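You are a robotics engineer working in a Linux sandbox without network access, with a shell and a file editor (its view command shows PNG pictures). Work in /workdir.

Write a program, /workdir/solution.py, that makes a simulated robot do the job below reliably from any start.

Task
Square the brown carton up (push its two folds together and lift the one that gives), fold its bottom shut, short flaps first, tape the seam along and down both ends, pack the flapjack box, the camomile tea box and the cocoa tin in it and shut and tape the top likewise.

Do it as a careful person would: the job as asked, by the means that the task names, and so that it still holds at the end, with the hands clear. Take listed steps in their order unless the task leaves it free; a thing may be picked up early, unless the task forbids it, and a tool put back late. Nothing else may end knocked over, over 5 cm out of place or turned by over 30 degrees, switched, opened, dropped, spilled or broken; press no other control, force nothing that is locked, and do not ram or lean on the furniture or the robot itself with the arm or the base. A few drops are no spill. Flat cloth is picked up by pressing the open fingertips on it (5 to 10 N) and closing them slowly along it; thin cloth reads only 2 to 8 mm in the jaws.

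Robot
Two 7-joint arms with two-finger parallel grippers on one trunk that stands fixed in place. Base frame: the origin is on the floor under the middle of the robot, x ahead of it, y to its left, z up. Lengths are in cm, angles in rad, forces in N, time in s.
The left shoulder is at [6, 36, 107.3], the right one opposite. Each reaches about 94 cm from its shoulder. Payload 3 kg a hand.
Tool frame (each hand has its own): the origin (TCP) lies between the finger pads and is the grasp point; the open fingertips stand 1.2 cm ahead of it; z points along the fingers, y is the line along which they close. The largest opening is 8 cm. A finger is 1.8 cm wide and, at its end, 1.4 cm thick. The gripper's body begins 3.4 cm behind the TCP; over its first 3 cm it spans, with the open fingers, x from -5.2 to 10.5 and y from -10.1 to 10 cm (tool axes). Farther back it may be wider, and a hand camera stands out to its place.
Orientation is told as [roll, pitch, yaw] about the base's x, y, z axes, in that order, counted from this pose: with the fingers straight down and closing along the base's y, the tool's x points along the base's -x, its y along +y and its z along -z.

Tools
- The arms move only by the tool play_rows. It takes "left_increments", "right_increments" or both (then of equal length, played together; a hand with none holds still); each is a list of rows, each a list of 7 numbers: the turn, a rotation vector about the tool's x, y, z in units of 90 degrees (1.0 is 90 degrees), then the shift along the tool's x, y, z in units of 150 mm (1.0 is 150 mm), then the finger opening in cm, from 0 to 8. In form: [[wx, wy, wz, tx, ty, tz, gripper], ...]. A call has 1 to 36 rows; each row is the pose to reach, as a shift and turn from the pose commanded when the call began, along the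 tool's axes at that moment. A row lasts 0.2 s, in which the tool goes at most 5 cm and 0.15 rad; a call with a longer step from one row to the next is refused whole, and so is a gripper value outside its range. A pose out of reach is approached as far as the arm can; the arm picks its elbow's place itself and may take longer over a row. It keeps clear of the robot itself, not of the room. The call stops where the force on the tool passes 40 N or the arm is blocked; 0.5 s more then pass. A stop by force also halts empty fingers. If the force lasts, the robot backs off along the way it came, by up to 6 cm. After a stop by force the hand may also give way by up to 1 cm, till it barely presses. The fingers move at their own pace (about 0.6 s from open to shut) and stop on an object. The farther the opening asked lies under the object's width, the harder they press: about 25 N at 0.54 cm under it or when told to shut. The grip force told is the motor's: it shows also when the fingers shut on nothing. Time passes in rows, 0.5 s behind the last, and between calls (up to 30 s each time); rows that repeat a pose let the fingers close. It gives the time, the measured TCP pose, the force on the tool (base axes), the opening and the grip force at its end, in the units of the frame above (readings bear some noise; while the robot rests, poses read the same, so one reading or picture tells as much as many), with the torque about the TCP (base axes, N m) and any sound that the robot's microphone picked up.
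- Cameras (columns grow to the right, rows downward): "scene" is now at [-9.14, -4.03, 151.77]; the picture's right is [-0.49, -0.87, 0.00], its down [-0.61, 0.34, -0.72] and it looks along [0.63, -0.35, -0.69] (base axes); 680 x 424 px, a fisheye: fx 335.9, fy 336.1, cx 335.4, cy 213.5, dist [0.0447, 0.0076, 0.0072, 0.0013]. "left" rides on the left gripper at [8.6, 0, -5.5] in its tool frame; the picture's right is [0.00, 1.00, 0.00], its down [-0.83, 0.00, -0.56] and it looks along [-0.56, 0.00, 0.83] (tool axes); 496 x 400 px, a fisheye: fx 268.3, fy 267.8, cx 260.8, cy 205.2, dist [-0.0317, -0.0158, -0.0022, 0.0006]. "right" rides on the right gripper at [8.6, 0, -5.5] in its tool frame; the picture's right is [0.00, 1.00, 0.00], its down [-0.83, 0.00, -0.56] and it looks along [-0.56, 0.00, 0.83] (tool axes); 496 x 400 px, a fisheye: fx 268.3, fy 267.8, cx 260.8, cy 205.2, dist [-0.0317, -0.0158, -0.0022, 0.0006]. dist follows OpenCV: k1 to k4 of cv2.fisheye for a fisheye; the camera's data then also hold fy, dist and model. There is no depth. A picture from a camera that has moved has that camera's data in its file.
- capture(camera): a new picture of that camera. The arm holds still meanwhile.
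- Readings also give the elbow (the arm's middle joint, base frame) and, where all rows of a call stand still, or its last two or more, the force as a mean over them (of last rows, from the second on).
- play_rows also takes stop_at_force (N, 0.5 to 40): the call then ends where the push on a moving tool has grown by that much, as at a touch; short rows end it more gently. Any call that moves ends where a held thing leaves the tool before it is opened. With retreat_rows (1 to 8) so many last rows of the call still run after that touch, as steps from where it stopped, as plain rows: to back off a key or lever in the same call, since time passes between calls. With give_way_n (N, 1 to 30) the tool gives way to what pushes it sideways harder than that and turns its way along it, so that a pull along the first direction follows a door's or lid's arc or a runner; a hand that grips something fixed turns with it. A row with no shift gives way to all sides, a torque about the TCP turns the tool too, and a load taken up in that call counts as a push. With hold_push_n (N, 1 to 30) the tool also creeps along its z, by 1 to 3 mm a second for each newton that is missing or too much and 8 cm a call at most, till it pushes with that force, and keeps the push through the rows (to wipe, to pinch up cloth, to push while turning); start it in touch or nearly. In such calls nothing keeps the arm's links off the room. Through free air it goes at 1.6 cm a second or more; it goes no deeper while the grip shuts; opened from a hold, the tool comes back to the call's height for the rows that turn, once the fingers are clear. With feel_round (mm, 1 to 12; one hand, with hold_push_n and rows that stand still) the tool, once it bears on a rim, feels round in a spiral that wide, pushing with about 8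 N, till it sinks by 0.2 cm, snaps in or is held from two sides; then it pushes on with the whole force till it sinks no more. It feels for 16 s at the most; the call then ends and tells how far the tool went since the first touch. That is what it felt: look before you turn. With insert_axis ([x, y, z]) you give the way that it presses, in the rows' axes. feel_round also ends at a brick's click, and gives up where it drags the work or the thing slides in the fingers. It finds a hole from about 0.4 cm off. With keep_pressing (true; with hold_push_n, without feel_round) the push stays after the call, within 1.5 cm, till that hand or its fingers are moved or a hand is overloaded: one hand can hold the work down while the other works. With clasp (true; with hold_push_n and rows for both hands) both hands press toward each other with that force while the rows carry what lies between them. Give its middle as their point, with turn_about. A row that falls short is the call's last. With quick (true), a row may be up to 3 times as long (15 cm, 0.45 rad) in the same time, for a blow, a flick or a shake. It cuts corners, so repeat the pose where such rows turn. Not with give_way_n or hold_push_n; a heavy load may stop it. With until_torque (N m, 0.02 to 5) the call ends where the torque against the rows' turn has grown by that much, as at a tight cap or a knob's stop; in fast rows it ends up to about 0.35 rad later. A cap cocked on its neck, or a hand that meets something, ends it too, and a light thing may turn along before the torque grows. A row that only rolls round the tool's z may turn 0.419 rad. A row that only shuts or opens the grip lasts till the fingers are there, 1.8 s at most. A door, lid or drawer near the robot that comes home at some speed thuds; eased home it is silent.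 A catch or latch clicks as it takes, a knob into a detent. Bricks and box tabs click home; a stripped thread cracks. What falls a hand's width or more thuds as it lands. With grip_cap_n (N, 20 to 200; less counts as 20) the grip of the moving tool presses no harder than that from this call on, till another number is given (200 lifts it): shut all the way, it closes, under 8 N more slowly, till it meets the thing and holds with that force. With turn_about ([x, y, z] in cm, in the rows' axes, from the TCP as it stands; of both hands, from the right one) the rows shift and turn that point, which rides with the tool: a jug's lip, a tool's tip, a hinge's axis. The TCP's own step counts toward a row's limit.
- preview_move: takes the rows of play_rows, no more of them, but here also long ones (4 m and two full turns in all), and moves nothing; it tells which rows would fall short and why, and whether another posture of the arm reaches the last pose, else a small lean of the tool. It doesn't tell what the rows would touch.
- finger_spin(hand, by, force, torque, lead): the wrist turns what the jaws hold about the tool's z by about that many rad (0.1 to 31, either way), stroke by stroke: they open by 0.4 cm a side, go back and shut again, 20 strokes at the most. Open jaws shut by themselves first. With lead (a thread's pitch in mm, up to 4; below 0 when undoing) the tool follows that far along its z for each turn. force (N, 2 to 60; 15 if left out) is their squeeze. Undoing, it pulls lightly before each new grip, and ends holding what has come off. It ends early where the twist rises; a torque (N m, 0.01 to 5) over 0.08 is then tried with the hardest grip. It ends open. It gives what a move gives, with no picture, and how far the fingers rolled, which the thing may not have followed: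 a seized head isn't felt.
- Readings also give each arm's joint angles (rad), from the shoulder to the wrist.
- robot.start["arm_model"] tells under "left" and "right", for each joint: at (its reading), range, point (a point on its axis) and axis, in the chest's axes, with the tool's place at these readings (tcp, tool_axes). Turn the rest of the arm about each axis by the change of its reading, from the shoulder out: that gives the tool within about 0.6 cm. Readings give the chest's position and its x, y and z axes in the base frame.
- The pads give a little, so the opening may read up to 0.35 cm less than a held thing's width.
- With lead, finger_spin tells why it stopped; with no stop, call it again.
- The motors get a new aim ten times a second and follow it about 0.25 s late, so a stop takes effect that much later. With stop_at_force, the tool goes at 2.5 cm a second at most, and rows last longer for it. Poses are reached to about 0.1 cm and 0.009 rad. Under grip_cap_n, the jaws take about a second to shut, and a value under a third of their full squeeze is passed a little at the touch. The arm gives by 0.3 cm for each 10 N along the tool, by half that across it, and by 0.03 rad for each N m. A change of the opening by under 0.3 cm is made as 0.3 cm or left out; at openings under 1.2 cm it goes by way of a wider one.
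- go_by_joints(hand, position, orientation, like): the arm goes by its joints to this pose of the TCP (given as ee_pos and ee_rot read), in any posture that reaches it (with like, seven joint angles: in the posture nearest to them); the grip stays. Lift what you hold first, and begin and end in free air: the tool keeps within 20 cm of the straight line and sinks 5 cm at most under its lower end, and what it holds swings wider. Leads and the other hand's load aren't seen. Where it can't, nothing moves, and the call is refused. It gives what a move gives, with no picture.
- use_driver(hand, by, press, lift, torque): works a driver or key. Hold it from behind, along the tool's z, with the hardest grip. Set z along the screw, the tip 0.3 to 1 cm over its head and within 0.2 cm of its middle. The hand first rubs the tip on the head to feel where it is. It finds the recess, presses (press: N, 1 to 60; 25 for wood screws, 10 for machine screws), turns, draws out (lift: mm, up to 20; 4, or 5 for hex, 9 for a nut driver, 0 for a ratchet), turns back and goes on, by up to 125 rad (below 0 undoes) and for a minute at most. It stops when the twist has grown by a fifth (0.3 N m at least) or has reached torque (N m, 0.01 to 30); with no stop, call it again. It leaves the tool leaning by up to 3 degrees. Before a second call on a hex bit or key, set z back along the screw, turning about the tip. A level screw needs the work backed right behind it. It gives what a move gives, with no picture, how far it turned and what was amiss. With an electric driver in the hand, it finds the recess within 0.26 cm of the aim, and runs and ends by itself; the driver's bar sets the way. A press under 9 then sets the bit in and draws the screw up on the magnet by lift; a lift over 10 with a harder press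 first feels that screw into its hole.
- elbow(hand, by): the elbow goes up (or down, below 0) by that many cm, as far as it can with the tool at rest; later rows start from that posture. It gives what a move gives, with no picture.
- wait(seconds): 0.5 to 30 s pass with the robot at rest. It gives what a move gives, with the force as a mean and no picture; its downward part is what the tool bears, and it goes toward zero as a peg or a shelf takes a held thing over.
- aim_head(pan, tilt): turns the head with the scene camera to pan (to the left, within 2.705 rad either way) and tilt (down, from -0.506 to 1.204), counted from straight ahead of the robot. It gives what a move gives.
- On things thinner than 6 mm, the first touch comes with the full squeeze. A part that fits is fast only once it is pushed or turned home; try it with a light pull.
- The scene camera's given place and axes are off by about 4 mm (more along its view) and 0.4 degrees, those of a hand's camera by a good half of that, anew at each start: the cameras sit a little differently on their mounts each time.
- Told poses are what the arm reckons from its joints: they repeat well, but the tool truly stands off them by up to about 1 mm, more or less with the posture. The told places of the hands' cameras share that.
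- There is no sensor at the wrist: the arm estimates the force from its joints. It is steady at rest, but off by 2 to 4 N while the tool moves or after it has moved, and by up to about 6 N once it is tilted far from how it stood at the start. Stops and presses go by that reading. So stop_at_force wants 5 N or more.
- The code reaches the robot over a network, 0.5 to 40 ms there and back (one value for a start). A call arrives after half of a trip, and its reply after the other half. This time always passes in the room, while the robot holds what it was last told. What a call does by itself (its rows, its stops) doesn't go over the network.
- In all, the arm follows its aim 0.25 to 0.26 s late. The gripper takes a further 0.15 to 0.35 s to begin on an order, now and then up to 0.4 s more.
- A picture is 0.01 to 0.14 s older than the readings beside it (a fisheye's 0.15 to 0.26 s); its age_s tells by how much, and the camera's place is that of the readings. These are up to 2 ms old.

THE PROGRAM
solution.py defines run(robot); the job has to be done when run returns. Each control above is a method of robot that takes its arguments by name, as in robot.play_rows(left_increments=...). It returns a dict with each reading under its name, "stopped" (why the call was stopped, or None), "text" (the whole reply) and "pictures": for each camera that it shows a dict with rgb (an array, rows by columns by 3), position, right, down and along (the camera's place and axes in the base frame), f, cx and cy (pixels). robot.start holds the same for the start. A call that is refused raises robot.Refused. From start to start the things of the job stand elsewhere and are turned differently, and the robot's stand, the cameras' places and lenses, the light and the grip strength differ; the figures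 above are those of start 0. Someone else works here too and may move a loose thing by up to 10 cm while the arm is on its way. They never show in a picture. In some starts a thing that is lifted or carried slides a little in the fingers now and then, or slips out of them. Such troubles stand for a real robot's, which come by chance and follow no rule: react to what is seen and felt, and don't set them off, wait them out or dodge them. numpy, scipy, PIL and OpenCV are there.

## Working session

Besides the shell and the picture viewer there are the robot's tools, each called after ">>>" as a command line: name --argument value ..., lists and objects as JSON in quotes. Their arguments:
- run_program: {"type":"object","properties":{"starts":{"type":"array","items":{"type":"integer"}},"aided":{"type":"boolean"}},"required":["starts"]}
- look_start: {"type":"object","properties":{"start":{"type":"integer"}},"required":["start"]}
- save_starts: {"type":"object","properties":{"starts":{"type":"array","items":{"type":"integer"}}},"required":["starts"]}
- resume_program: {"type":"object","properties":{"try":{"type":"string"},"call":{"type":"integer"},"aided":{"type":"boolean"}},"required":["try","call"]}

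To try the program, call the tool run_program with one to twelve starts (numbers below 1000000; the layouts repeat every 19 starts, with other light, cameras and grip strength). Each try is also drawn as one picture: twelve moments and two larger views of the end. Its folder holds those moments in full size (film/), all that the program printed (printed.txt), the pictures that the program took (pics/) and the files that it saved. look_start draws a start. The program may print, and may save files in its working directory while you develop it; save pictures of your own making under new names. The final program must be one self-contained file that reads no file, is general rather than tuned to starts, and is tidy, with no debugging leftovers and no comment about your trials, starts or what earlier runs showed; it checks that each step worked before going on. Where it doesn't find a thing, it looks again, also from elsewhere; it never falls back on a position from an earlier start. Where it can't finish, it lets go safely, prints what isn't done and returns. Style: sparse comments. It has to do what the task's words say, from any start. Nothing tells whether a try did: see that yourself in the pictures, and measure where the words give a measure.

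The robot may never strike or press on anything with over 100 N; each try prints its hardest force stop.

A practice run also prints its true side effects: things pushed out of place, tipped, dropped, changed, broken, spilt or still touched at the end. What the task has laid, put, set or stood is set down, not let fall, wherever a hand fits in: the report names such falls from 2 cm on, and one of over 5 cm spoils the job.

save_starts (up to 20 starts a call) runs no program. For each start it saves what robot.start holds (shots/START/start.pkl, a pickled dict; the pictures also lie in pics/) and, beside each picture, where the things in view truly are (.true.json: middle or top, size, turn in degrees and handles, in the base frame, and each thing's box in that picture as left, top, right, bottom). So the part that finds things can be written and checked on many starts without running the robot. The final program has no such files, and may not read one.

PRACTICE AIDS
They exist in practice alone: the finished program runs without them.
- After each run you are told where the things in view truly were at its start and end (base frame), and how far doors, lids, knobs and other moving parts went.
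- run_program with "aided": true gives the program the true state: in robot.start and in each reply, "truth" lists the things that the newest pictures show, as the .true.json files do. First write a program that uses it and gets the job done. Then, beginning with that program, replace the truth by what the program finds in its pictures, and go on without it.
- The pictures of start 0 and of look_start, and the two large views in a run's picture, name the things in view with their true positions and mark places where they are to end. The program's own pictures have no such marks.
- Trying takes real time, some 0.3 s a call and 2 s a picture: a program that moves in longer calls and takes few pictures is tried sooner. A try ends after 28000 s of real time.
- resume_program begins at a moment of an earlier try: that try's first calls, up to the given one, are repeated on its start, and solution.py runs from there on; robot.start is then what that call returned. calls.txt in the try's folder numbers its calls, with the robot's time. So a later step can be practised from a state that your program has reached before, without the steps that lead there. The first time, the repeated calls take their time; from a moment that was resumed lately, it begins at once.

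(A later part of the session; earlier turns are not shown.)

```bash
cd /workdir; sed -n 430,840p src/d_job.py
```

```text
            return tip_at(spot, leaning(-t, 30), 0.9 * np.clip((angle - 65) / 10, 0, 1))

        def left_at(angle, press):
            return tip_at(box.flap_point('left', angle, FLAP, 0.25) - s * 7.5 - Z * press, down(box.yaw, -40), 0.9)

        def press_edge(hand, pose_at, last):
            first = box.flaps[hand]
            self.go(box.rim + 13, **{hand: pose_at(first, -1.2)})
            A.move(hand, pose_at(first, 0.4), step=0.4)
            A.move(hand, *[pose_at(a, edge_press(a)) for a in np.linspace(first, max(first, last), 8)], step=0.5)

        if box.flaps['right'] < 30:
            shorts = tip_at(at_height(box.place + t * 3.2, box.rim - 2.5), down(box.yaw - 90), gap=8.0)
            self.go(box.rim + 13, left=shorts + Z * 8)
            A.move('left', shorts + Z * 2.5, step=1)
            A.move('left', shorts, step=0.5)
            press_edge('right', right_at, 42)
            A.move('left', shorts + Z * 4, step=0.7)
            A.travel(left=[shorts + Z * 13, shorts + Z * 15 + t * 9 - s * 4])
        else:
            press_edge('right', right_at, 42)
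        A.move('right', *[right_at(max(a, box.flaps['right']), 0.3) for a in (54, 65)], step=0.6)
        press_edge('left', left_at, 55)
        A.move('right', right_at(77, 0.3, 6.4), right_at(90, 0.3, 5.4), step=0.6)
        A.move('left', left_at(70, 0.15), left_at(82, 0.1), self.seam_hold(box, 0.1, 0.0), step=0.6)
        A.move('left', self.seam_hold(box, 0.1))
        A.move('left', self.seam_hold(box, 1.15), step=0.3)
        require(A.force('left')[2] > 10, 'the long flaps are not held')
        A.move('right', A.aim['right'] + Z * 3, A.aim['right'] + Z * 12 - t * 12, step=2)

    # The tape gun

    def awkward(self, gun):
        """Whether the gun stands on edge, lies too near the carton or is out of reach."""
        box, hold = self.carton.blocks()[0], self.tail_hold(gun, GUN_READY)[0]
        return (gun.on_edge or box.distance(gun.roll_top) < 14 or box.distance(gun.point(-11)) < 7 or
                hold.p[0] > 86 or spare_reach('right', hold) < 0)

    def see_gun(self, pose):
        """Looks at the gun from above a pose, or failing that from afar."""
        gun, hover = None, pose.opened(8.0) + Z * 14
        if not self.awkward(self.gun):
            self.go(100, right=ASIDE['right'].at(104))
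            self.arms.repose('right', hover.at(100), GUN_JOINTS)
            self.arms.travel(right=[hover])
            gun = self.eyes.gun(self.view('right'))
        self.gun = gun or self.search('tape gun', self.eyes.gun, ['right'])
        return self.gun

    def rake_gun(self):
        """Draws the gun toward open table with the fingertips on its roll, which also lays it flat."""
        A, gun = self.arms, self.gun
        stroke = at_height(GUN_READY.point(0) + X * 4 - gun.roll_top, 0)
        way, length = unit(stroke), np.clip(np.linalg.norm(stroke), 6, 20)
        if gun.on_edge:
            side = toward(gun.yaw + gun.tilt)
            way, length = (side if side @ way > -0.4 else -side), 7
        pose = tip_at(gun.roll_top + way * 0.8, leaning(way, 35, abs(wrap(heading(way) + 135)) < 130), 0.9, 1.0)
        require(spare_reach('right', pose) > -1, 'the tape gun is out of reach')
        self.go(106, right=pose + Z * 1.5)
        require(A.touch('right', pose - Z * 1.5), 'the fingers missed the tape gun')
        A.move('right', A.aim['right'] + way * length, step=1.2)
        self.gun = replace(gun, place=gun.place + way * length)
        A.travel(right=[A.aim['right'] + Z * 10])

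    def tail_hold(self, gun, goal):
        turn = np.clip(wrap(goal.yaw - gun.yaw), -135, 135)
        yaws = [wrap(gun.yaw + k, MIDDLE_YAW['right']) for k in (0, 180)]
        yaw = min(yaws, key=lambda y: max(abs(y - 45), abs(y + turn - 45), 150))
        return Pose(gun.point(-6, 0, GUN_HEIGHT), down(yaw, -10 if yaw == yaws[0] else 10), 6.0), turn

    def drag_gun(self, goal):
        A, gun = self.arms, self.gun
        hold, turn = self.tail_hold(gun, goal)
        self.go(88, right=hold + Z * 5)
        A.approach('right', hold)
        A.grip('right', 2.25, 0.4)
        ways = []
        for share in np.linspace(0, 1, 9)[1:]:
            self.gun = replace(gun, place=gun.place + (goal.place - gun.place) * share, yaw=gun.yaw + turn * share)
            ways.append(Pose(self.gun.point(-6, 0, GUN_HEIGHT), rot(Z, turn * share) @ hold.R))
        A.move('right', *ways, step=2, turn=0.1)
        A.release('right', 6.0)
        A.travel(right=[ways[-1] + Z * 8])

    def flip_gun(self):
        """Lets the gun swing down from its tail, turns it about its length and lays it down again."""
        A, gun = self.arms, self.gun

        def raised(angle, spin, lift=0.0):
            co, si = cs(angle)
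            return Pose(gun.point(19.4 - 28.7 * co, 0, 28.7 * si + 2.6 * co + lift),
                        down(gun.yaw, -30) @ rot(Z, -spin))

        hold = raised(0, 0).opened(5.0)
        A.travel(right=[hold + Z * 5])
        A.approach('right', hold)
        A.grip('right', 2.25, 0.4, force=20)
        A.move('right', *[raised(a, 0) for a in range(10, 61, 10)], raised(60, 0, 4), step=2.5)
        A.move('right', *[raised(60, spin, 4) for spin in (60, 120, 180)])
        A.move('right', *[raised(a, 180) for a in range(60, -1, -10)], step=2)
        A.release('right', 5.0)
        self.gun = replace(gun, tilt=0)
        A.travel(right=[A.aim['right'] + Z * 10])

    def bring_gun(self, goal):
        for _ in range(12):
            expected = self.gun.lies_at(GUN_READY)
            gun = self.see_gun(gun_raised(self.gun, 0) if expected else self.tail_hold(self.gun, goal)[0])
            self.gun_home = self.gun_home or gun
            if self.awkward(gun):
                self.rake_gun()
            elif not gun.lies_at(GUN_READY if gun.tilt else goal):
                self.drag_gun(GUN_READY if gun.tilt else goal)
            elif expected and gun.tilt:
                self.flip_gun()
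            elif expected or goal is not GUN_READY and not gun.tilt:
                return gun
        raise Trouble('the tape gun does not come to its place')

    def take_gun(self):
        A, gun = self.arms, self.bring_gun(GUN_READY)
        hold = gun_raised(gun, 0).opened(6.0)
        A.travel(right=[hold + Z * 4])
        A.approach('right', hold)
        A.grip('right', 2.25, 0.4)
        self.unload = self.lay_gun_down
        A.move('right', *[gun_raised(gun, a) for a in (5, 15, 25, 35, 45, 55)], step=2, turn=0.1)

    def roller(self):
        hand = self.arms.aim['right']
        return hand.p + hand.R @ rot(Y, -GUN_PITCH) @ ROLLER

    def lay_gun_down(self):
        """Takes the gun away over the carton, so that it stays above the table, and lays it down nose first."""
        A, box = self.arms, self.carton
        s, t = box.along, box.across
        ways = [gun_raised(GUN_READY, a) for a in (55, 45, 35, 25, 15, 5, 0)]
        if (self.roller() - box.place) @ t > -12:
            clear = A.aim['right'] + s * np.clip((self.roller() - box.place) @ s, -2, 2)
            above = gun_pose(at_height(self.roller(), box.rim + 3.5), t, 0)
            beside = gun_pose(at_height(box.place + s * 4 - t * 15, box.rim + 3.5), t, 0)
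            A.move('right', clear, clear + Z * max(0, box.rim + 3.5 - self.roller()[2]), above, beside, step=3)
        A.move('right', ways[0] + Z * 2, ways[0], step=3, turn=0.1)
        A.move('right', *ways[1:], step=2, turn=0.1)
        A.release('right', 6.0)
        self.gun, self.unload = GUN_READY, None
        A.travel(right=[ways[-1] + Z * 12])

    def fetch_gun(self, stance):
        """Brings the gun to the far end while the left hand goes on holding the seam."""
        A, hold = self.arms, self.arms.aim['left']
        for _ in range(6):
            box = self.see_carton(stance, hands=['right'])
            require(min(box.flaps[h] for h in HANDS) > 75, 'the long flaps are not shut')
            try:
                self.take_gun()
                s, t = box.along, box.across
                end = at_height(box.place + s * 15, box.rim - 0.8)
                A.move('right', gun_pose(at_height(end - t * 22, TABLE + 9), t, 0), gun_pose(end - t * 10, t, -30),
                       gun_pose(end, t, -30), step=3, turn=0.1)
                return box
            except Trouble as trouble:
                self.recover(trouble, ['right'])
                A.move('left', hold)
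        raise Trouble('the tape gun cannot be held')

    def run_tape(self, box):
        """Rolls tape up the far end, along the seam and down the near end, and cuts it."""
        A, s, t = self.arms, box.along, box.across
        top = at_height(box.place, box.rim + 0.22)

        def pose(along, height, lean):
            return gun_pose(top + s * along + Z * height, t, lean)

        def roll(*ways, step=0.5, turn=0.06):
            A.move('right', *[pose(*w) for w in ways], step=step, turn=turn)
            self.note(ways[-1], top, s)

        def feel(*way):
            hold = A.aim['left']
            require(A.touch('right', pose(*way), step=0.1), 'the roller missed the carton')
            A.move('left', hold)
            return (self.roller() - top) @ s, (self.roller() - top) @ Z

        climb = FAR_END[box.stance]
        roll((14, *climb[0]), step=2, turn=0.12)
        A.sync('right')
        wall = feel(10.8, *climb[0])[0]
        for height, lean in climb:
            roll((wall - 0.35, height, lean))
        roll(*[(wall - 1.2 + 0.95 * cs(a)[0], 1.05 * cs(a)[1], lean) for a, lean in ((30, -58), (60, -28), (90, 0))])
        roll((wall - 1.8, 2.0, 2))
        level = feel(wall - 1.8, -0.6, 2)[1] - 0.35
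        roll((wall - 1.8, level, 2), (3, level, 2))

        # The tape holds the flaps now, so the left hand makes way and holds the carton by its edge.
        edges = [tip_at(top + t * 6.3 - s * swing / 10, leaning(toward(box.yaw + 90 + swing), 48), 0.9, 4.0)
                 for swing in (0, 8, 16, 24)]
        edge = next((e for e in edges if spare_reach('left', e) > 5), edges[-1])
        A.move('left', A.aim['left'] + Z * 3, A.aim['left'] + Z * 6 - s * 3 + t * 6, step=1)
        A.travel(left=[edge + Z * 5 + t * 3 - s * 3, edge + Z * 0.6])
        A.move('left', edge - Z * 0.7, step=0.3)
        roll((-4, level, 2), step=0.8)
        roll((-10.5, level, 2), step=0.8)
        roll((-12.3, level + 0.15, 2))
        roll((-13.5, level + 0.15, 20), (-13.9, -0.3, 82), step=1, turn=0.12)
        wall = feel(-10.8, -0.3, 82)[0] + 0.35
        roll((wall, -0.3, 82), (wall, -4.8, 82))
        for lean in (60, 45, 38, 32, 26):
            if not A.heard('snap'):
                roll((wall, -4.8, lean))
        roll((wall - 2, -4.8, 36), step=1, turn=0.12)
        A.both([edge + Z * 8 + t * 3 - s * 3], [pose(wall - 2, 3, 10)], step=2)

    def note(self, *_):
        pass

    def hold_shut(self, box):
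        if min(box.flaps[h] for h in HANDS) < 80:
            return self.fold_long_flaps(self.fold_short_flaps(box))
        self.go(box.rim + 13, left=self.seam_hold(box, -1.5))
        self.arms.move('left', self.seam_hold(box, 1.15), step=0.3)

    def seal(self, stance):
        for _ in range(4):
            box = self.see_carton(stance)
            if min(box.flaps[h] for h in HANDS) > 80 and not self.eyes.untaped(self.views, box):
                return
            self.hold_shut(box)
            self.run_tape(self.fetch_gun(stance))
            self.lay_gun_down()
        raise Trouble('the tape does not hold')

    # Turning over and packing

    def turn_over(self):
        """Clasps the carton between the hands and rolls it end over end."""
        A, box = self.arms, self.see_carton(BOTTOM_UP, UPRIGHT)
        if box.stance == UPRIGHT:
            return

        def clasp(angle, stand_off, lift=0.0):
            co, si = cs(angle)
            share = angle / 180
            t = toward(box.yaw + (SEAM_YAW - box.yaw) * share + 90)
            height = max(11.5 * co, -7.35 * co) + 11.35 * si + lift
            middle = box.place + (self.work - box.place) * share + Z * height
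            pivot = leaning(rot(Z, 12 * (1 - share) * (box.yaw < SEAM_YAW - 4)) @ t, 60)
            return (tip_at(middle + t * (7.85 + stand_off), pivot, -0.9),
                    tip_at(middle - t * (7.85 + stand_off), frame(t, -Z) @ rot(Z, angle), gap=8.0))

        def play(*states, **options):
            pairs = [clasp(*state) for state in states]
            A.both([p[0] for p in pairs], [p[1] for p in pairs], **options)

        left, right = clasp(0, 2.5)
        self.go(right=ASIDE['right'])
        A.repose('right', right - box.across * 10 + Z * 14, FLIP_JOINTS)
        A.travel(left=[left + Z * 12, left], right=[right + Z * 2 - box.across * 2, right], step=3)
        play((0, 0.5), (0, -0.35), step=0.5)
        require(A.force('left') @ box.across > 3 and A.force('right') @ box.across < -3, 'the carton is not clasped')
        self.carton = Carton(UPRIGHT, self.work, SEAM_YAW)
        play(*[(angle, -0.35, 0.8) for angle in range(0, 181, 5)])
        play((180, -0.35), step=0.4)
        play((180, 3), step=1)
        left, right = clasp(180, 6)
        A.travel(left=[left + Z * 22], right=[right + Z * 22 - self.carton.across * 6])
        A.repose('right', self.look_pose('right', self.work), LOOK_JOINTS['right'])

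    def spread_flaps(self):
        """Bends the long top flaps out of the way."""
        box = self.bring_to_place(UPRIGHT)

        def bending(side, angle):
            return tip_at(box.flap_point(side, -angle, 6, 0), leaning(box.outward(side), 8), 0.9)

        self.go(**{h: bending(h, -10) + Z * 3 for h in HANDS})
        for angles, step in (((-10, 10, 30, 50, 70, 90, 110), 0.8), ((90, 70, 50), 1.0)):
            self.arms.play({h: [bending(h, a) for a in angles] for h in HANDS}, step=step)
        box = self.see_carton(UPRIGHT)
        require(max(box.flaps[h] for h in HANDS) < -40, 'the top flaps are not spread')

    def raise_flaps(self):
        """Pushes the spread flaps up again, from both sides at once."""
        for last in (22, 30, 38, None):
            box = self.see_carton(UPRIGHT)
            if min(box.flaps[h] for h in HANDS) > -14:
                return
            require(last, 'the top flaps do not come up')

            def pushing(side, angle):
                spot = box.flap_point(side, angle, FLAP) - Z * 1.2 if angle < 0 else box.flap_point(side, angle, 6.3)
                return tip_at(spot, leaning(box.outward(side), max(angle, 0)), -0.9)

            starts = {h: pushing(h, box.flaps[h]) + box.outward(h) * 2 for h in HANDS}
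            self.go(box.rim + 13, **starts)
            self.arms.play({h: [pushing(h, a) for a in np.linspace(box.flaps[h], last, 10)] for h in HANDS}, step=0.8)
            self.arms.play({h: [pushing(h, -25) + box.outward(h) * 2] for h in HANDS}, step=1.5)

    def put_in(self, name):
        A, box = self.arms, self.see_carton(UPRIGHT)
        s, t = box.along, box.across
        self.go(right=ASIDE['right'])
        pitch, offset, aside = PACKING[name]
        hold = self.take(name, [(pitch, offset)], 0.4, 99)
        if not hold:
            self.park(name, 99)
            hold = self.take(name, [(pitch, offset)], 0.4, 99)
        require(hold, f'the {name} cannot be taken')
        _, width, height = self.items[name].size
        R, middle = down(box.yaw - 90, pitch), box.place + t * aside
        under = [i.place[2] + i.size[2] for i in self.inside.values() if i.distance(middle) < 2.6]
        if name == FLAPJACK and not under:
            middle, R = middle - s * 0.6, rot(t, 4.5) @ R
        goal = Pose(at_height(middle + s * 0.2, max(under + [TABLE + 0.5]) + height - 0.4), R, 0.0)
        ways = [hold.opened(0.0) + Z * 2, (goal + t * 24).at(90), (goal + t * 20).at(97), goal.at(97)]
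        A.play({'left': A.unwound('left', ways)})
        A.sync('left')

        # The hand is nearly as long as the carton, so it has to lean to reach an end.
        def leant(angle, lift=0.0):
            co, si = cs(angle)
            spot = middle - s * 6 * si + Z * (0.9 + (height - 0.4) * co + width / 2 * si + lift)
            return Pose(spot, rot(t, angle) @ R)

        if name == TIN or name == FLAPJACK and under:
            A.move('left', goal.at(91), leant(0, 1.5 + 5.6 * bool(under)), step=1.5)
            A.move('left', *[leant(a, 0.8 + (35 - a) / 4 * bool(under)) for a in (12, 24, 35)], leant(35),
                   step=0.6, turn=0.08)
            A.release('left')
            A.move('left', leant(35, 3), leant(18, 3.5), leant(0, 4), step=1, turn=0.1)
        else:
            A.move('left', goal.at(91), goal + Z * 1.5, step=1.5)
            self.set_down(goal, width + 1.2)
        A.move('left', A.aim['left'].at(101), step=2)

    def look_inside(self, name):
        box = self.carton
        self.go(102, left=Pose(at_height(box.place + box.across * 1.3, 102), down(box.yaw - 90, 10), 8.0))
        return self.eyes.packed(self.view('left'), name, box)

    def pack(self):
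        for name in PACKING:
            for _ in range(6):
                if name in self.inside:
                    break
                try:
                    self.put_in(name)
                except Trouble as trouble:
                    self.recover(trouble)
                packed = self.look_inside(name)
                if packed:
                    self.inside[name] = packed
                    del self.items[name]
                else:
                    self.find_item(name)
            require(name in self.inside, f'the {name} is not in the carton')

    def put_gun_back(self):
        self.go(left=ASIDE['left'])
        self.bring_gun(self.gun_home)
        self.go(**ASIDE)

    def recover(self, trouble, hands=HANDS):
        """Puts down what is held, opens the hands and backs them off."""
        print('Trouble:', trouble)
        A = self.arms
        A.sync(*hands)

        def lower():
            for h in hands:
                if A.held[h]:
                    A.touch(h, A.aim[h].at(TABLE + 1.5), 6, 0.3)

        def let_go():
            A.held.update(dict.fromkeys(hands, 0.0))
            A.play({h: [A.aim[h].opened(min(8.0, A.width(h) + 1.5))] for h in hands})

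        def back_off():
            A.play({h: [A.aim[h] - A.aim[h].R[:, 2] * 2 + Z * 3] for h in hands if A.aim[h].p[2] < 104}, step=1.5)

        def straighten():
            for h in hands:
                if A.aim[h].R[2, 2] > -0.6:
                    A.travel(**{h: [A.aim[h].at(max(A.aim[h].p[2], 106))]})
                    A.repose(h, ASIDE[h], REST_JOINTS)

        for action in (self.unload, lower, let_go, back_off, straighten):
            if action and (action is not self.unload or any(A.held[h] for h in hands)):
                with suppress(Trouble, self.robot.Refused):
                    action()
        self.unload = None

    def steps(self):
        return [('look round', self.survey), ('clear the table', self.clear_table),
                ('square the carton up', self.square_up),
                ('stand it in place', lambda: self.bring_to_place(BOTTOM_UP)),
                ('shut and tape the bottom', lambda: self.seal(BOTTOM_UP)),
                ('turn the carton over', self.turn_over), ('open its top', self.spread_flaps),
                ('pack the three things', self.pack), ('raise the top flaps', self.raise_flaps),
                ('shut and tape the top', lambda: self.seal(UPRIGHT)),
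                ('put the tape gun back', self.put_gun_back)]
```

```bash
cd /workdir; cat src/z_dev.py; cat dev/x_drop.py; cat dev/x_early.py; cat dev/ed.py; cat dev/v.py
```

```text
import pickle, os, time, traceback
np.set_printoptions(precision=1, suppress=True)
say = print


def print(*a):
    with open('log.txt', 'a') as f: say(*a, file=f)
    if str(a[0]).startswith(('Trouble', 'FAILED', 'DONE', 'Not done')): say(JOB.robot.n, ' '.join(map(str, a))[:90])


def facts(views):
    T = {}
    for v in views:
        v = v if isinstance(v, dict) else v.picture
        T.update({t['name'].replace('brown carton ', ''): t for t in v.get('truth', [])})
    return T


class TrueEyes:
    def table_edges(self, views):
        p = views[0] if isinstance(views[0], dict) else views[0].picture
        def prof(P):
            d = P - p['position']; x, y, z = d @ p['right'], d @ p['down'], d @ p['along']
            r = np.hypot(x, y); t = np.arctan2(r, z); k = p['dist']
            s = t * (1 + k[0]*t**2 + k[1]*t**4 + k[2]*t**6 + k[3]*t**8) / r
            g = cv2.remap(p['rgb'], (p['f']*x*s+p['cx']).astype('f4'), (p['fy']*y*s+p['cy']).astype('f4'), 1).astype(float).mean(2)
            return np.log(np.median(g, 1))
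        xs = np.arange(43, 58, .2); ys = np.arange(28, 60, .2)
        g = prof(np.stack(np.broadcast_arrays(xs[:, None], np.arange(-10, 28, .5)[None], 74.), -1)); f = xs[2:-2][np.argmax(g[4:]-g[:-4])]
        g = prof(np.stack(np.broadcast_arrays(np.arange(57, 85, .5)[None], ys[:, None], 74.), -1)); l = ys[2:-2][np.argmax((g[:-4]-g[4:]) > 0.15)+1]
        return f, l

    def flat_carton(self, views):
        c = TrueEyes.carton(self, views, None, [LYING])
        return c

    def carton(self, views, guess, stances):
        T = facts(views)
        if TRUTH and 'brown carton' not in T: T = {**facts([JOB.arms.picture('scene')]), **T}
        c = T.get('brown carton')
        if not c: return None
        skew = next((T[k]['now'] if 'back' not in k else 180 - T[k]['now'] for k in ('left wall', 'right wall', 'back wall') if k in T), 87)
        p = V(*c['centre'][:2], TABLE)
        if c['tilt'] < 30: return Carton(LYING, p, c['yaw'], skew)
        up = c['centre'][2] < 83
        a = toward(c['yaw']); n = toward(c['yaw'] + (-90 if up else 90))
        M = p + a * 7.5 * cs(skew)[0] + n * 7.67
        end = 'top' if up else 'bottom'
        names = dict(right='front', left='back', near='right' if up else 'left', far='left' if up else 'right')
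        flaps = {k: T.get(f'{v} {end} flap', {}).get('now', 90) for k, v in names.items()}
        return Carton(UPRIGHT if up else BOTTOM_UP, M, wrap(c['yaw'] + 180 * up), skew, flaps)

    def gun(self, view):
        g = facts([view]).get('red tape gun')
        if not g: return None
        u = toward(g['yaw']); v = toward(g['yaw'] + 90); c = V(*g['centre'][:2], TABLE)
        over = (V(*g['handles'][0]) - c) @ v > 0
        return Gun(c - 4.2 * u + (1.5 if over else -1.5) * v, g['yaw'], 90 if 45 < g['tilt'] < 135 else 180 * int(over))

    def item(self, view, name, guess=None):
        t = facts([view]).get(name)
        if not t: return None
        L, W, H = SIZES[name]
        if 45 < t['tilt'] < 135: W, H = H, W
        return Block(V(*t['centre'][:2], TABLE), t['yaw'], (L, W, H), name)


class Counting:
    def __init__(self, robot, n):
        self.r, self.n, self.Refused, self.start, self.stage = robot, n, robot.Refused, robot.start, ''
    def __getattr__(self, name):
        def call(**kw):
            self.n += 1
            out = getattr(self.r, name)(**kw)
            if name == 'capture':
                pic = out['pictures'][kw['camera']]; pic['truth'] = out.get('truth', [])
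                pic['camera'], pic['call'], pic['stage'] = kw['camera'], self.n, self.stage
                pic['reply'] = {k: v for k, v in JOB.arms.reply.items() if k.startswith(('left_', 'right_'))}
                pic['guess'] = repr(JOB.carton)
                pickle.dump({**pic, 'rgb': cv2.imencode('.png', pic['rgb'])[1]}, open('%03d_%s.pkl' % (self.n, kw['camera']), 'wb'))
            elif 'out of reach' in out['text']:
                print('  SHORT', self.n, [l[:20] + l[55:] for l in out['text'].split('\n') if 'out of reach' in l])
            if name == 'play_rows' and TRACE[0] <= self.n <= TRACE[1]:
                self.n += 1; c = TrueEyes.carton(None, [self.r.capture(camera='scene')], None, None)
                print('   T', self.n, [f.name + ':%d' % f.lineno for f in traceback.extract_stack() if f.name not in ('move', 'play', 'both', 'call', 'travel')][-1], brief(c), V(*out['left_contact_force']), V(*out['right_contact_force']))
            if name != 'capture' and out['stopped'] and 'as was asked' not in out['stopped']: print('  STOP', self.n, out['stopped'][:110])
            return out
        return call


def brief(x):
    if isinstance(x, Carton): return '%s (%.1f,%.1f) %.1f sk%.0f %s' % (x.stance, *x.place[:2], x.yaw, x.skew, ' '.join('%s%.0f' % (k[0], v) for k, v in x.flaps.items()))
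    if isinstance(x, Gun): return '(%.1f,%.1f) %.1f %s' % (*x.place[:2], x.yaw, 'TILT %d' % x.tilt if x.tilt else '')
    if isinstance(x, Block): return '%s (%.1f,%.1f) %.0f h%.1f' % (x.name[:4], *x.place[:2], x.yaw, x.size[2])
    return str(np.round(x, 1) if isinstance(x, tuple) else x)


def logged(name):
    f = getattr(Eyes, name)
    def g(self, *a, **k):
        t0 = time.process_time(); out = f(self, *a, **k); extra = ''
        first = a[0] if isinstance(a[0], list) else [a[0]]
        if facts(first) and not TRUTH and hasattr(TrueEyes, name): extra = ' | true ' + brief(getattr(TrueEyes, name)(self, *a, **k))
        print(' ', JOB.robot.n, name, '%.2f' % getattr(self, 'score', 0), brief(out) if out is None or not isinstance(out, (int, np.integer)) else out, extra, '%.0fs' % (time.process_time() - t0) if time.process_time() - t0 > 3 else '')
        return out
    setattr(Eyes, name, g)


def note(self, way, top, s):
    A = self.arms; m = A.measured('right'); q = m.p + m.R @ rot(Y, -GUN_PITCH) @ ROLLER - top; F = A.force('right')
    T = rot(Y, GUN_PITCH) @ m.R.T @ V(*A.reply['right_torque'])
    snd = ' '.join(l for l in A.reply['text'].split('\n') if 'heard' in l)
    print('    %.1f,%.1f,%d d%.2f,%.2f F%.0f,%.0f T%.2f w%.2f L%.0f %s' % (*way, q @ s - way[0], q[2] - way[1], F @ s, F[2], T[2], A.width('right'), A.force('left')[2], 'r' * snd.count('rip') + 'S' * snd.count('snap')))


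def run(robot):
    global JOB
    for n in ('table_edges', 'flat_carton', 'carton', 'gun', 'item', 'untaped', 'packed'):
        if hasattr(Eyes, n): logged(n)
    Job.note = note
    recover = Job.recover
    def rec(job, trouble, *a):
        print('  at', job.robot.n, [f.name + ':%d' % f.lineno for f in traceback.extract_tb(trouble.__traceback__)][:6], job.arms.force('left'), job.arms.force('right'), job.arms.width('left'), job.arms.width('right'), job.arms.aim['left'].p, job.arms.aim['right'].p)
        job.robot.capture(camera='scene'); recover(job, trouble, *a)
    Job.recover = rec
    grip = Arms.grip
    def gr(A, hand, *a, **k):
        try: grip(A, hand, *a, **k)
        finally: print('    grip', hand, A.width(hand), A.reply[hand + '_grip_force'])
    Arms.grip = gr
    JOB = job = Job(Counting(robot, RESUME['call'] if RESUME else 0))
    first = 0
    if RESUME:
        first = RESUME['stage']
        for k, v in eval(RESUME['state'], {**globals(), 'array': np.array, 'np': np}).items(): setattr(job, k, v)
        for h in HANDS: job.arms.aim[h].gap = job.arms.width(h) if job.arms.width(h) < 7.7 else 8.0
    for i, (name, step) in enumerate(job.steps()):
        if i < first or i > LAST: continue
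        job.robot.stage = name
        with np.printoptions(precision=3):
            state = repr({k: v for k, v in vars(job).items() if k not in ('robot', 'arms', 'eyes', 'views', 'lookouts', 'unload')})
        open('stages.txt', 'a').write(repr(dict(stage=i, call=job.robot.n, state=state)) + '\n')
        print('==', i, name, job.robot.n)
        for attempt in range(TRIES):
            try:
                step(); break
            except (Trouble, robot.Refused) as trouble:
                job.recover(trouble)
        else:
            print('FAILED', name); return
    print('DONE', job.robot.n)
_steps = Job.steps
def drop(self, k):
    A = self.arms; box = self.see_carton(BOTTOM_UP); self.go(left=ASIDE['left'])
    self.take_gun(); s, t = box.along, box.across
    end = at_height(box.place + s * 15, (85.3, 92.6)[k % 2] - 0.8)
    ways = A.path('right', [gun_pose(at_height(end - t * 22, TABLE + 9), t, 0), gun_pose(end - t * 10, t, -30), gun_pose(end, t, -30), gun_pose(end - Z * 4, t, -66)], 3, 0.1)
    n = int(len(ways) * (0.15 + 0.85 * ((k * 0.382) % 1)))
    A.held['right'] = 0; self.unload = None
    A.move('right', *ways[:n], ways[n - 1].opened(6.0), ways[n - 1], step=3.01, turn=0.101)
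    Job.recover(self, Trouble('drop'), ['right'])
    T = facts([A.picture('scene')]); g = T.get('red tape gun', {})
    say('drop', k, n, len(ways), {q: g.get(q) for q in ('centre', 'yaw', 'tilt')})
    for _ in range(3):
        try: return self.bring_gun(GUN_READY)
        except Trouble as trouble: self.recover(trouble, ['right'])
    raise Trouble('lost')
def steps(self):
    k0 = int(self.robot.start['left_ee_pos'][0] * 100) % 17
    return _steps(self)[:4] + [('drop %d' % k, lambda k=k: drop(self, k0 + k)) for k in range(5)]
Job.steps = steps
_steps = Job.steps
Job.steps = lambda self: _steps(self)[:4] + [('gun', lambda: self.bring_gun(GUN_READY)), _steps(self)[-1]]
def edit(p, *pairs):
    p='/workdir/src/'+p; s=open(p).read()
    for a,b in pairs:
        if isinstance(a,tuple): i=s.index(a[0]); a=s[i:s.index(a[1],i)]
        assert s.count(a)==1,(s.count(a),a)
        s=s.replace(a,b)
    open(p,'w').write(s)
import sys, glob, pickle, os, cv2, numpy as np
from PIL import Image, ImageDraw
def loadp(f):
    p=pickle.load(open(f,'rb'))
    if 'rgb' in p: p['rgb']=cv2.imdecode(p['rgb'],1)
    else:
        d=os.path.dirname(f); A=sorted(glob.glob(d+'/*.pkl')); B=[b for b in sorted(glob.glob(d+'/pics/*.png')) if not os.path.basename(b).startswith('000')]
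        p['rgb']=np.array(Image.open(B[A.index(f)]).convert('RGB'))
    return p
def find(run,n): return glob.glob(f'/workdir/runs/{run}*/{int(n):03d}_*.pkl')[0]
def tile(ims,cols,sc=1.0,out='/tmp/a.png',labels=None):
    ims=[Image.fromarray(i).resize((int(i.shape[1]*sc),int(i.shape[0]*sc)),Image.LANCZOS) for i in ims]
    w=max(i.width for i in ims); h=max(i.height for i in ims)
    M=Image.new('RGB',(w*cols,h*((len(ims)+cols-1)//cols)))
    for k,im in enumerate(ims):
        if labels: ImageDraw.Draw(im).text((3,3),labels[k],fill=(255,255,0))
        M.paste(im,((k%cols)*w,(k//cols)*h))
    M.save(out)
if __name__=='__main__':
    if os.path.exists('/tmp/a.png'): os.remove('/tmp/a.png')
    ims=[];L=[]
    for a in sys.argv[3:]:
        if ':' in a: run,a=a.split(':')
        if a[0]=='f': im=np.array(Image.open(glob.glob(f'/workdir/runs/{run}*/film/{int(a[1:]):02d}_*')[0]).convert('RGB')); im=cv2.resize(im,(496,im.shape[0]*496//im.shape[1]),interpolation=cv2.INTER_AREA)
        else:
            p=loadp(find(run,a)); im=p['rgb'][24:,100:596] if p['camera']=='scene' else p['rgb'][::-1,::-1]
        ims.append(np.ascontiguousarray(im)); L.append(run+':'+a)
    tile(ims,int(sys.argv[1]),float(sys.argv[2]),labels=L)
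```

```bash
cd /workdir; ls runs | tail -12; for d in runs/066*; do echo "## $d"; grep -v "^    grip" $d/log.txt | awk '/== 4/{p=1} p' | cut -c1-170 | head -42; done
```

```text
064_start1
064_start13
064_start14
064_start15
065_start16
065_start17
065_start18
065_start6
066_start16
066_start17
066_start18
066_start6
## runs/066_start16
== 4 drop 0 118
  122 carton 1.05 bottom up (61.9,-3.1) -31.0 sk90 r4 l2 f70 n0  | true bottom up (62.0,-2.9) -28.0 sk86 r-0 l-2 n-0 f65 5s
  128 gun 1.18 (75.1,-70.3) 28.0   | true (74.6,-70.2) 28.0  
  139 gun 0.86 (66.2,-43.9) -99.8   | true (66.4,-43.6) -100.0  
  at 144 [] [-0.5 -0.3  0.7] [-1.9  2.3 -4.3] 8.01 0.0 [ 55.9  26.1 105.9] [ 85.3 -17.1 105.8]
Trouble: drop
  155 gun -1.00 None  | true (91.2,-24.2) 136.0 TILT 90 
  158 gun 0.72 (94.0,-20.6) 160.3 TILT -90  | true None 
  165 gun 0.77 (93.9,-22.3) 151.8 TILT -90  | true None 
  172 gun 0.77 (93.8,-22.3) 151.6 TILT -90  | true None 
  179 gun 0.78 (93.7,-23.3) 145.8 TILT -90  | true None 
  186 gun 1.00 (90.8,-27.6) 114.8 TILT -90  | true None 
  193 gun 0.94 (90.5,-27.6) 115.1 TILT -90  | true None 
  200 gun 0.94 (90.4,-27.6) 113.6 TILT -90  | true None 
  207 gun 0.98 (90.0,-27.7) 111.1 TILT -90  | true None 
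  214 gun 1.01 (89.6,-27.7) 110.0 TILT -90  | true None 
  221 gun 1.02 (89.1,-27.8) 107.4 TILT -90  | true None 
  228 gun 1.00 (88.7,-27.7) 106.8 TILT -90  | true None 
  235 gun 0.96 (88.4,-27.7) 105.8 TILT -90  | true None 
  at 239 ['drop:1715', 'bring_gun:1263'] [ 0.1  0.7 -0.3] [-1.  0.  0.] 8.01 1.0 [ 55.9  26.  106. ] [ 78.9 -22.6  96.2]
Trouble: the tape gun does not come to its place
  245 gun 0.97 (88.1,-27.9) 104.4 TILT -90  | true None 
  252 gun 1.01 (87.7,-27.7) 102.4 TILT -90  | true None 
  259 gun 1.02 (87.1,-27.7) 100.0 TILT -90  | true None 
  266 gun 1.02 (86.7,-27.6) 97.1 TILT -90  | true None 
  STOP 267 stopped in row 15 (right hand): the arm was blocked; the commanded pose is now the measured one
  at 267 ['drop:1715', 'bring_gun:1256', 'rake_gun:1204', 'go:790', 'travel:222', 'play:177'] [0.8 0.8 0.2] [ 0.5 -0.2 -1.6] 8.01 1.0 [ 55.9  26.  106. ] [ 85.  -20.1  92
Trouble: stopped in row 15 (right hand): the arm was blocked; the commanded pose is now the measured one
  273 gun 1.01 (86.7,-27.6) 97.1 TILT -90  | true None 
  280 gun 1.03 (86.2,-27.4) 93.8 TILT -90  | true None 
  287 gun 1.00 (85.5,-27.2) 89.8 TILT -90  | true None 
  294 gun 1.03 (84.8,-27.0) 86.2 TILT -90  | true None 
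  301 gun 1.00 (84.2,-26.8) 83.8 TILT -90  | true None 
  STOP 302 stopped in row 15 (right hand): the arm was blocked; the commanded pose is now the measured one
  at 302 ['drop:1715', 'bring_gun:1256', 'rake_gun:1204', 'go:790', 'travel:222', 'play:177'] [-0.7  0.3  1.1] [ 0.1  0.3 -1.8] 8.01 1.0 [ 55.9  25.9 106. ] [ 84.2 -19.2 
Trouble: stopped in row 15 (right hand): the arm was blocked; the commanded pose is now the measured one
  at 305 ['run:1696', '<lambda>:1720', 'drop:1717'] [-0.2  0.4  0.8] [ 0.5 -1.  -2.5] 8.01 2.5 [ 55.9  25.9 106. ] [ 83.  -19.1  97.4]
Trouble: lost
FAILED drop 0
## runs/066_start17
## runs/066_start18
## runs/066_start6
== 4 drop 0 114
  118 carton 1.32 bottom up (61.9,-3.4) -28.9 sk84 r2 l-2 f48 n2  | true bottom up (61.9,-3.2) -28.0 sk83 r-0 l-4 n0 f46 4s
  124 gun 1.13 (80.3,-48.0) 11.3   | true (80.5,-47.8) 11.0  
  135 gun 0.74 (65.9,-44.0) -100.1   | true (66.3,-44.1) -100.0  
  at 140 [] [ 0.4 -1.3 -0.7] [-1.7 -0.6  2.3] 7.97 0.0 [ 56.  26. 106.] [ 74.2 -28.4  99.8]
Trouble: drop
  152 gun 0.53 (71.1,-28.5) 150.2 TILT -90  | true (70.3,-30.0) 150.0 TILT 90 
  159 gun 1.11 (70.1,-29.1) 146.2 TILT -90  | true (69.8,-30.4) 146.0 TILT 90 
  166 gun 1.11 (70.0,-29.2) 146.0 TILT -90  | true (71.4,-28.0) 145.0 TILT 90 
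  173 gun 1.09 (70.0,-29.3) 146.2 TILT -90  | true (69.6,-30.6) 146.0 TILT 90 
  180 gun 1.10 (69.7,-29.6) 146.0 TILT -90  | true (71.0,-28.4) 145.0 TILT 90 
  187 gun 1.09 (69.7,-29.7) 146.0 TILT -90  | true (69.3,-30.8) 146.0 TILT 90 
  194 gun 1.10 (69.7,-29.7) 146.2 TILT -90  | true (69.3,-30.8) 146.0 TILT 90 
  201 gun 1.10 (69.7,-29.7) 146.2 TILT -90  | true (70.9,-28.4) 146.0 TILT 90 
  208 gun 1.09 (69.6,-29.8) 146.7 TILT -90  | true (70.8,-28.5) 146.0 TILT 90 
  215 gun 1.11 (69.5,-29.8) 146.9 TILT -90  | true (70.8,-28.6) 146.0 TILT 90 
  222 gun 1.10 (69.4,-29.9) 146.4 TILT -90  | true (70.7,-28.6) 146.0 TILT 90 
  229 gun 1.10 (69.4,-30.0) 146.6 TILT -90  | true (70.7,-28.7) 146.0 TILT 90 
  at 233 ['drop:1715', 'bring_gun:1263'] [ 0.1 -0.9  0.8] [-1.6  0.8  0.5] 7.97 0.99 [ 56.  26. 106.] [ 58.8 -32.2  96.2]
Trouble: the tape gun does not come to its place
  239 gun 1.10 (69.4,-30.0) 146.2 TILT -90  | true (70.6,-28.7) 146.0 TILT 90 
  246 gun 1.09 (69.3,-30.2) 147.1 TILT -90  | true (68.9,-31.3) 147.0 TILT 90 
  253 gun 1.09 (69.2,-30.2) 147.4 TILT -90  | true (68.9,-31.3) 147.0 TILT 90 
  260 gun 1.10 (69.2,-30.1) 147.4 TILT -90  | true (68.9,-31.3) 147.0 TILT 90 
  267 gun 1.09 (69.2,-30.2) 147.1 TILT -90  | true (68.9,-31.3) 147.0 TILT 90 
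  274 gun 1.09 (69.1,-30.2) 147.4 TILT -90  | true (68.9,-31.3) 147.0 TILT 90 
  281 gun 1.10 (69.1,-30.3) 147.1 TILT -90  | true (68.8,-31.4) 147.0 TILT 90 
  288 gun 1.09 (69.1,-30.3) 147.8 TILT -90  | true (70.3,-29.0) 147.0 TILT 90 
  295 gun 1.11 (69.1,-30.4) 147.8 TILT -90  | true (70.3,-29.1) 147.0 TILT 90 
  302 gun 1.09 (69.0,-30.4) 147.8 TILT -90  | true (68.7,-31.6) 147.0 TILT 90 
  309 gun 1.09 (69.0,-30.5) 147.8 TILT -90  | true (70.2,-29.2) 147.0 TILT 90 
  316 gun 1.09 (68.8,-30.6) 147.7 TILT -90  | true (68.6,-31.8) 148.0 TILT 90 
  at 320 ['drop:1715', 'bring_gun:1263'] [ 0.6 -1.6  0.4] [-3.7 -0.4 -0.7] 7.97 0.91 [ 56.  26. 106.] [ 58.2 -33.   96.2]
Trouble: the tape gun does not come to its place
  326 gun 1.07 (68.8,-30.7) 148.0 TILT -90  | true (68.5,-31.9) 148.0 TILT 90 
  333 gun 1.07 (68.6,-30.8) 148.1 TILT -90  | true (68.3,-32.0) 147.0 TILT 90 
  340 gun 1.10 (68.6,-30.9) 148.0 TILT -90  | true (68.3,-32.1) 148.0 TILT 90 
  347 gun 1.10 (68.5,-31.0) 147.8 TILT -90  | true (69.7,-29.7) 147.0 TILT 90 
  354 gun 1.10 (68.5,-31.0) 147.8 TILT -90  | true (68.2,-32.2) 148.0 TILT 90 
  361 gun 1.09 (68.3,-31.2) 147.6 TILT -90  | true (68.0,-32.3) 147.0 TILT 90 
  368 gun 1.10 (68.2,-31.3) 147.1 TILT -90  | true (67.9,-32.4) 147.0 TILT 90 
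  375 gun 1.09 (68.0,-31.4) 147.7 TILT -90  | true (69.3,-30.1) 147.0 TILT 90 
```

```bash
cd /workdir; python dev/v.py 3 1.0 066_start16:144 158 186 066_start6:140 152 159 2>&1 | tail -3; ls runs/066_start16 | tr '\n' ' ' | cut -c1-900
```

```text
    def find(run,n): return glob.glob(f'/workdir/runs/{run}*/{int(n):03d}_*.pkl')[0]
                            ~~~~~~~~~~~~~~~~~~~~~~~~~~~~~~~~~~~~~~~~~~~~~~~~~~~~~^^^
IndexError: list index out of range
004_left.pkl 005_right.pkl 009_left.pkl 019_left.pkl 029_left.pkl 033_scene.pkl 038_left.pkl 041_left.pkl 051_right.pkl 058_right.pkl 065_right.pkl 089_left.pkl 090_right.pkl 102_left.pkl 103_right.pkl 106_left.pkl 107_right.pkl 117_left.pkl 118_right.pkl 121_left.pkl 122_right.pkl 128_right.pkl 139_right.pkl 145_scene.pkl 150_scene.pkl 155_right.pkl 158_right.pkl 165_right.pkl 172_right.pkl 179_right.pkl 186_right.pkl 193_right.pkl 200_right.pkl 207_right.pkl 214_right.pkl 221_right.pkl 228_right.pkl 235_right.pkl 240_scene.pkl 245_right.pkl 252_right.pkl 259_right.pkl 266_right.pkl 268_scene.pkl 273_right.pkl 280_right.pkl 287_right.pkl 294_right.pkl 301_right.pkl 303_scene.pkl 306_scene.pkl calls.txt film film.png log.txt pics printed.txt solution.py stages.txt 
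```

```bash
cd /workdir; ls runs/066_start6 | grep scene | tr '\n' ' '; python dev/v.py 3 1.0 066_start16:145 158 268 066_start6:141 152 159 2>&1 | tail -3
```

```text
141_scene.pkl 147_scene.pkl 234_scene.pkl 321_scene.pkl 408_scene.pkl 411_scene.pkl 
```

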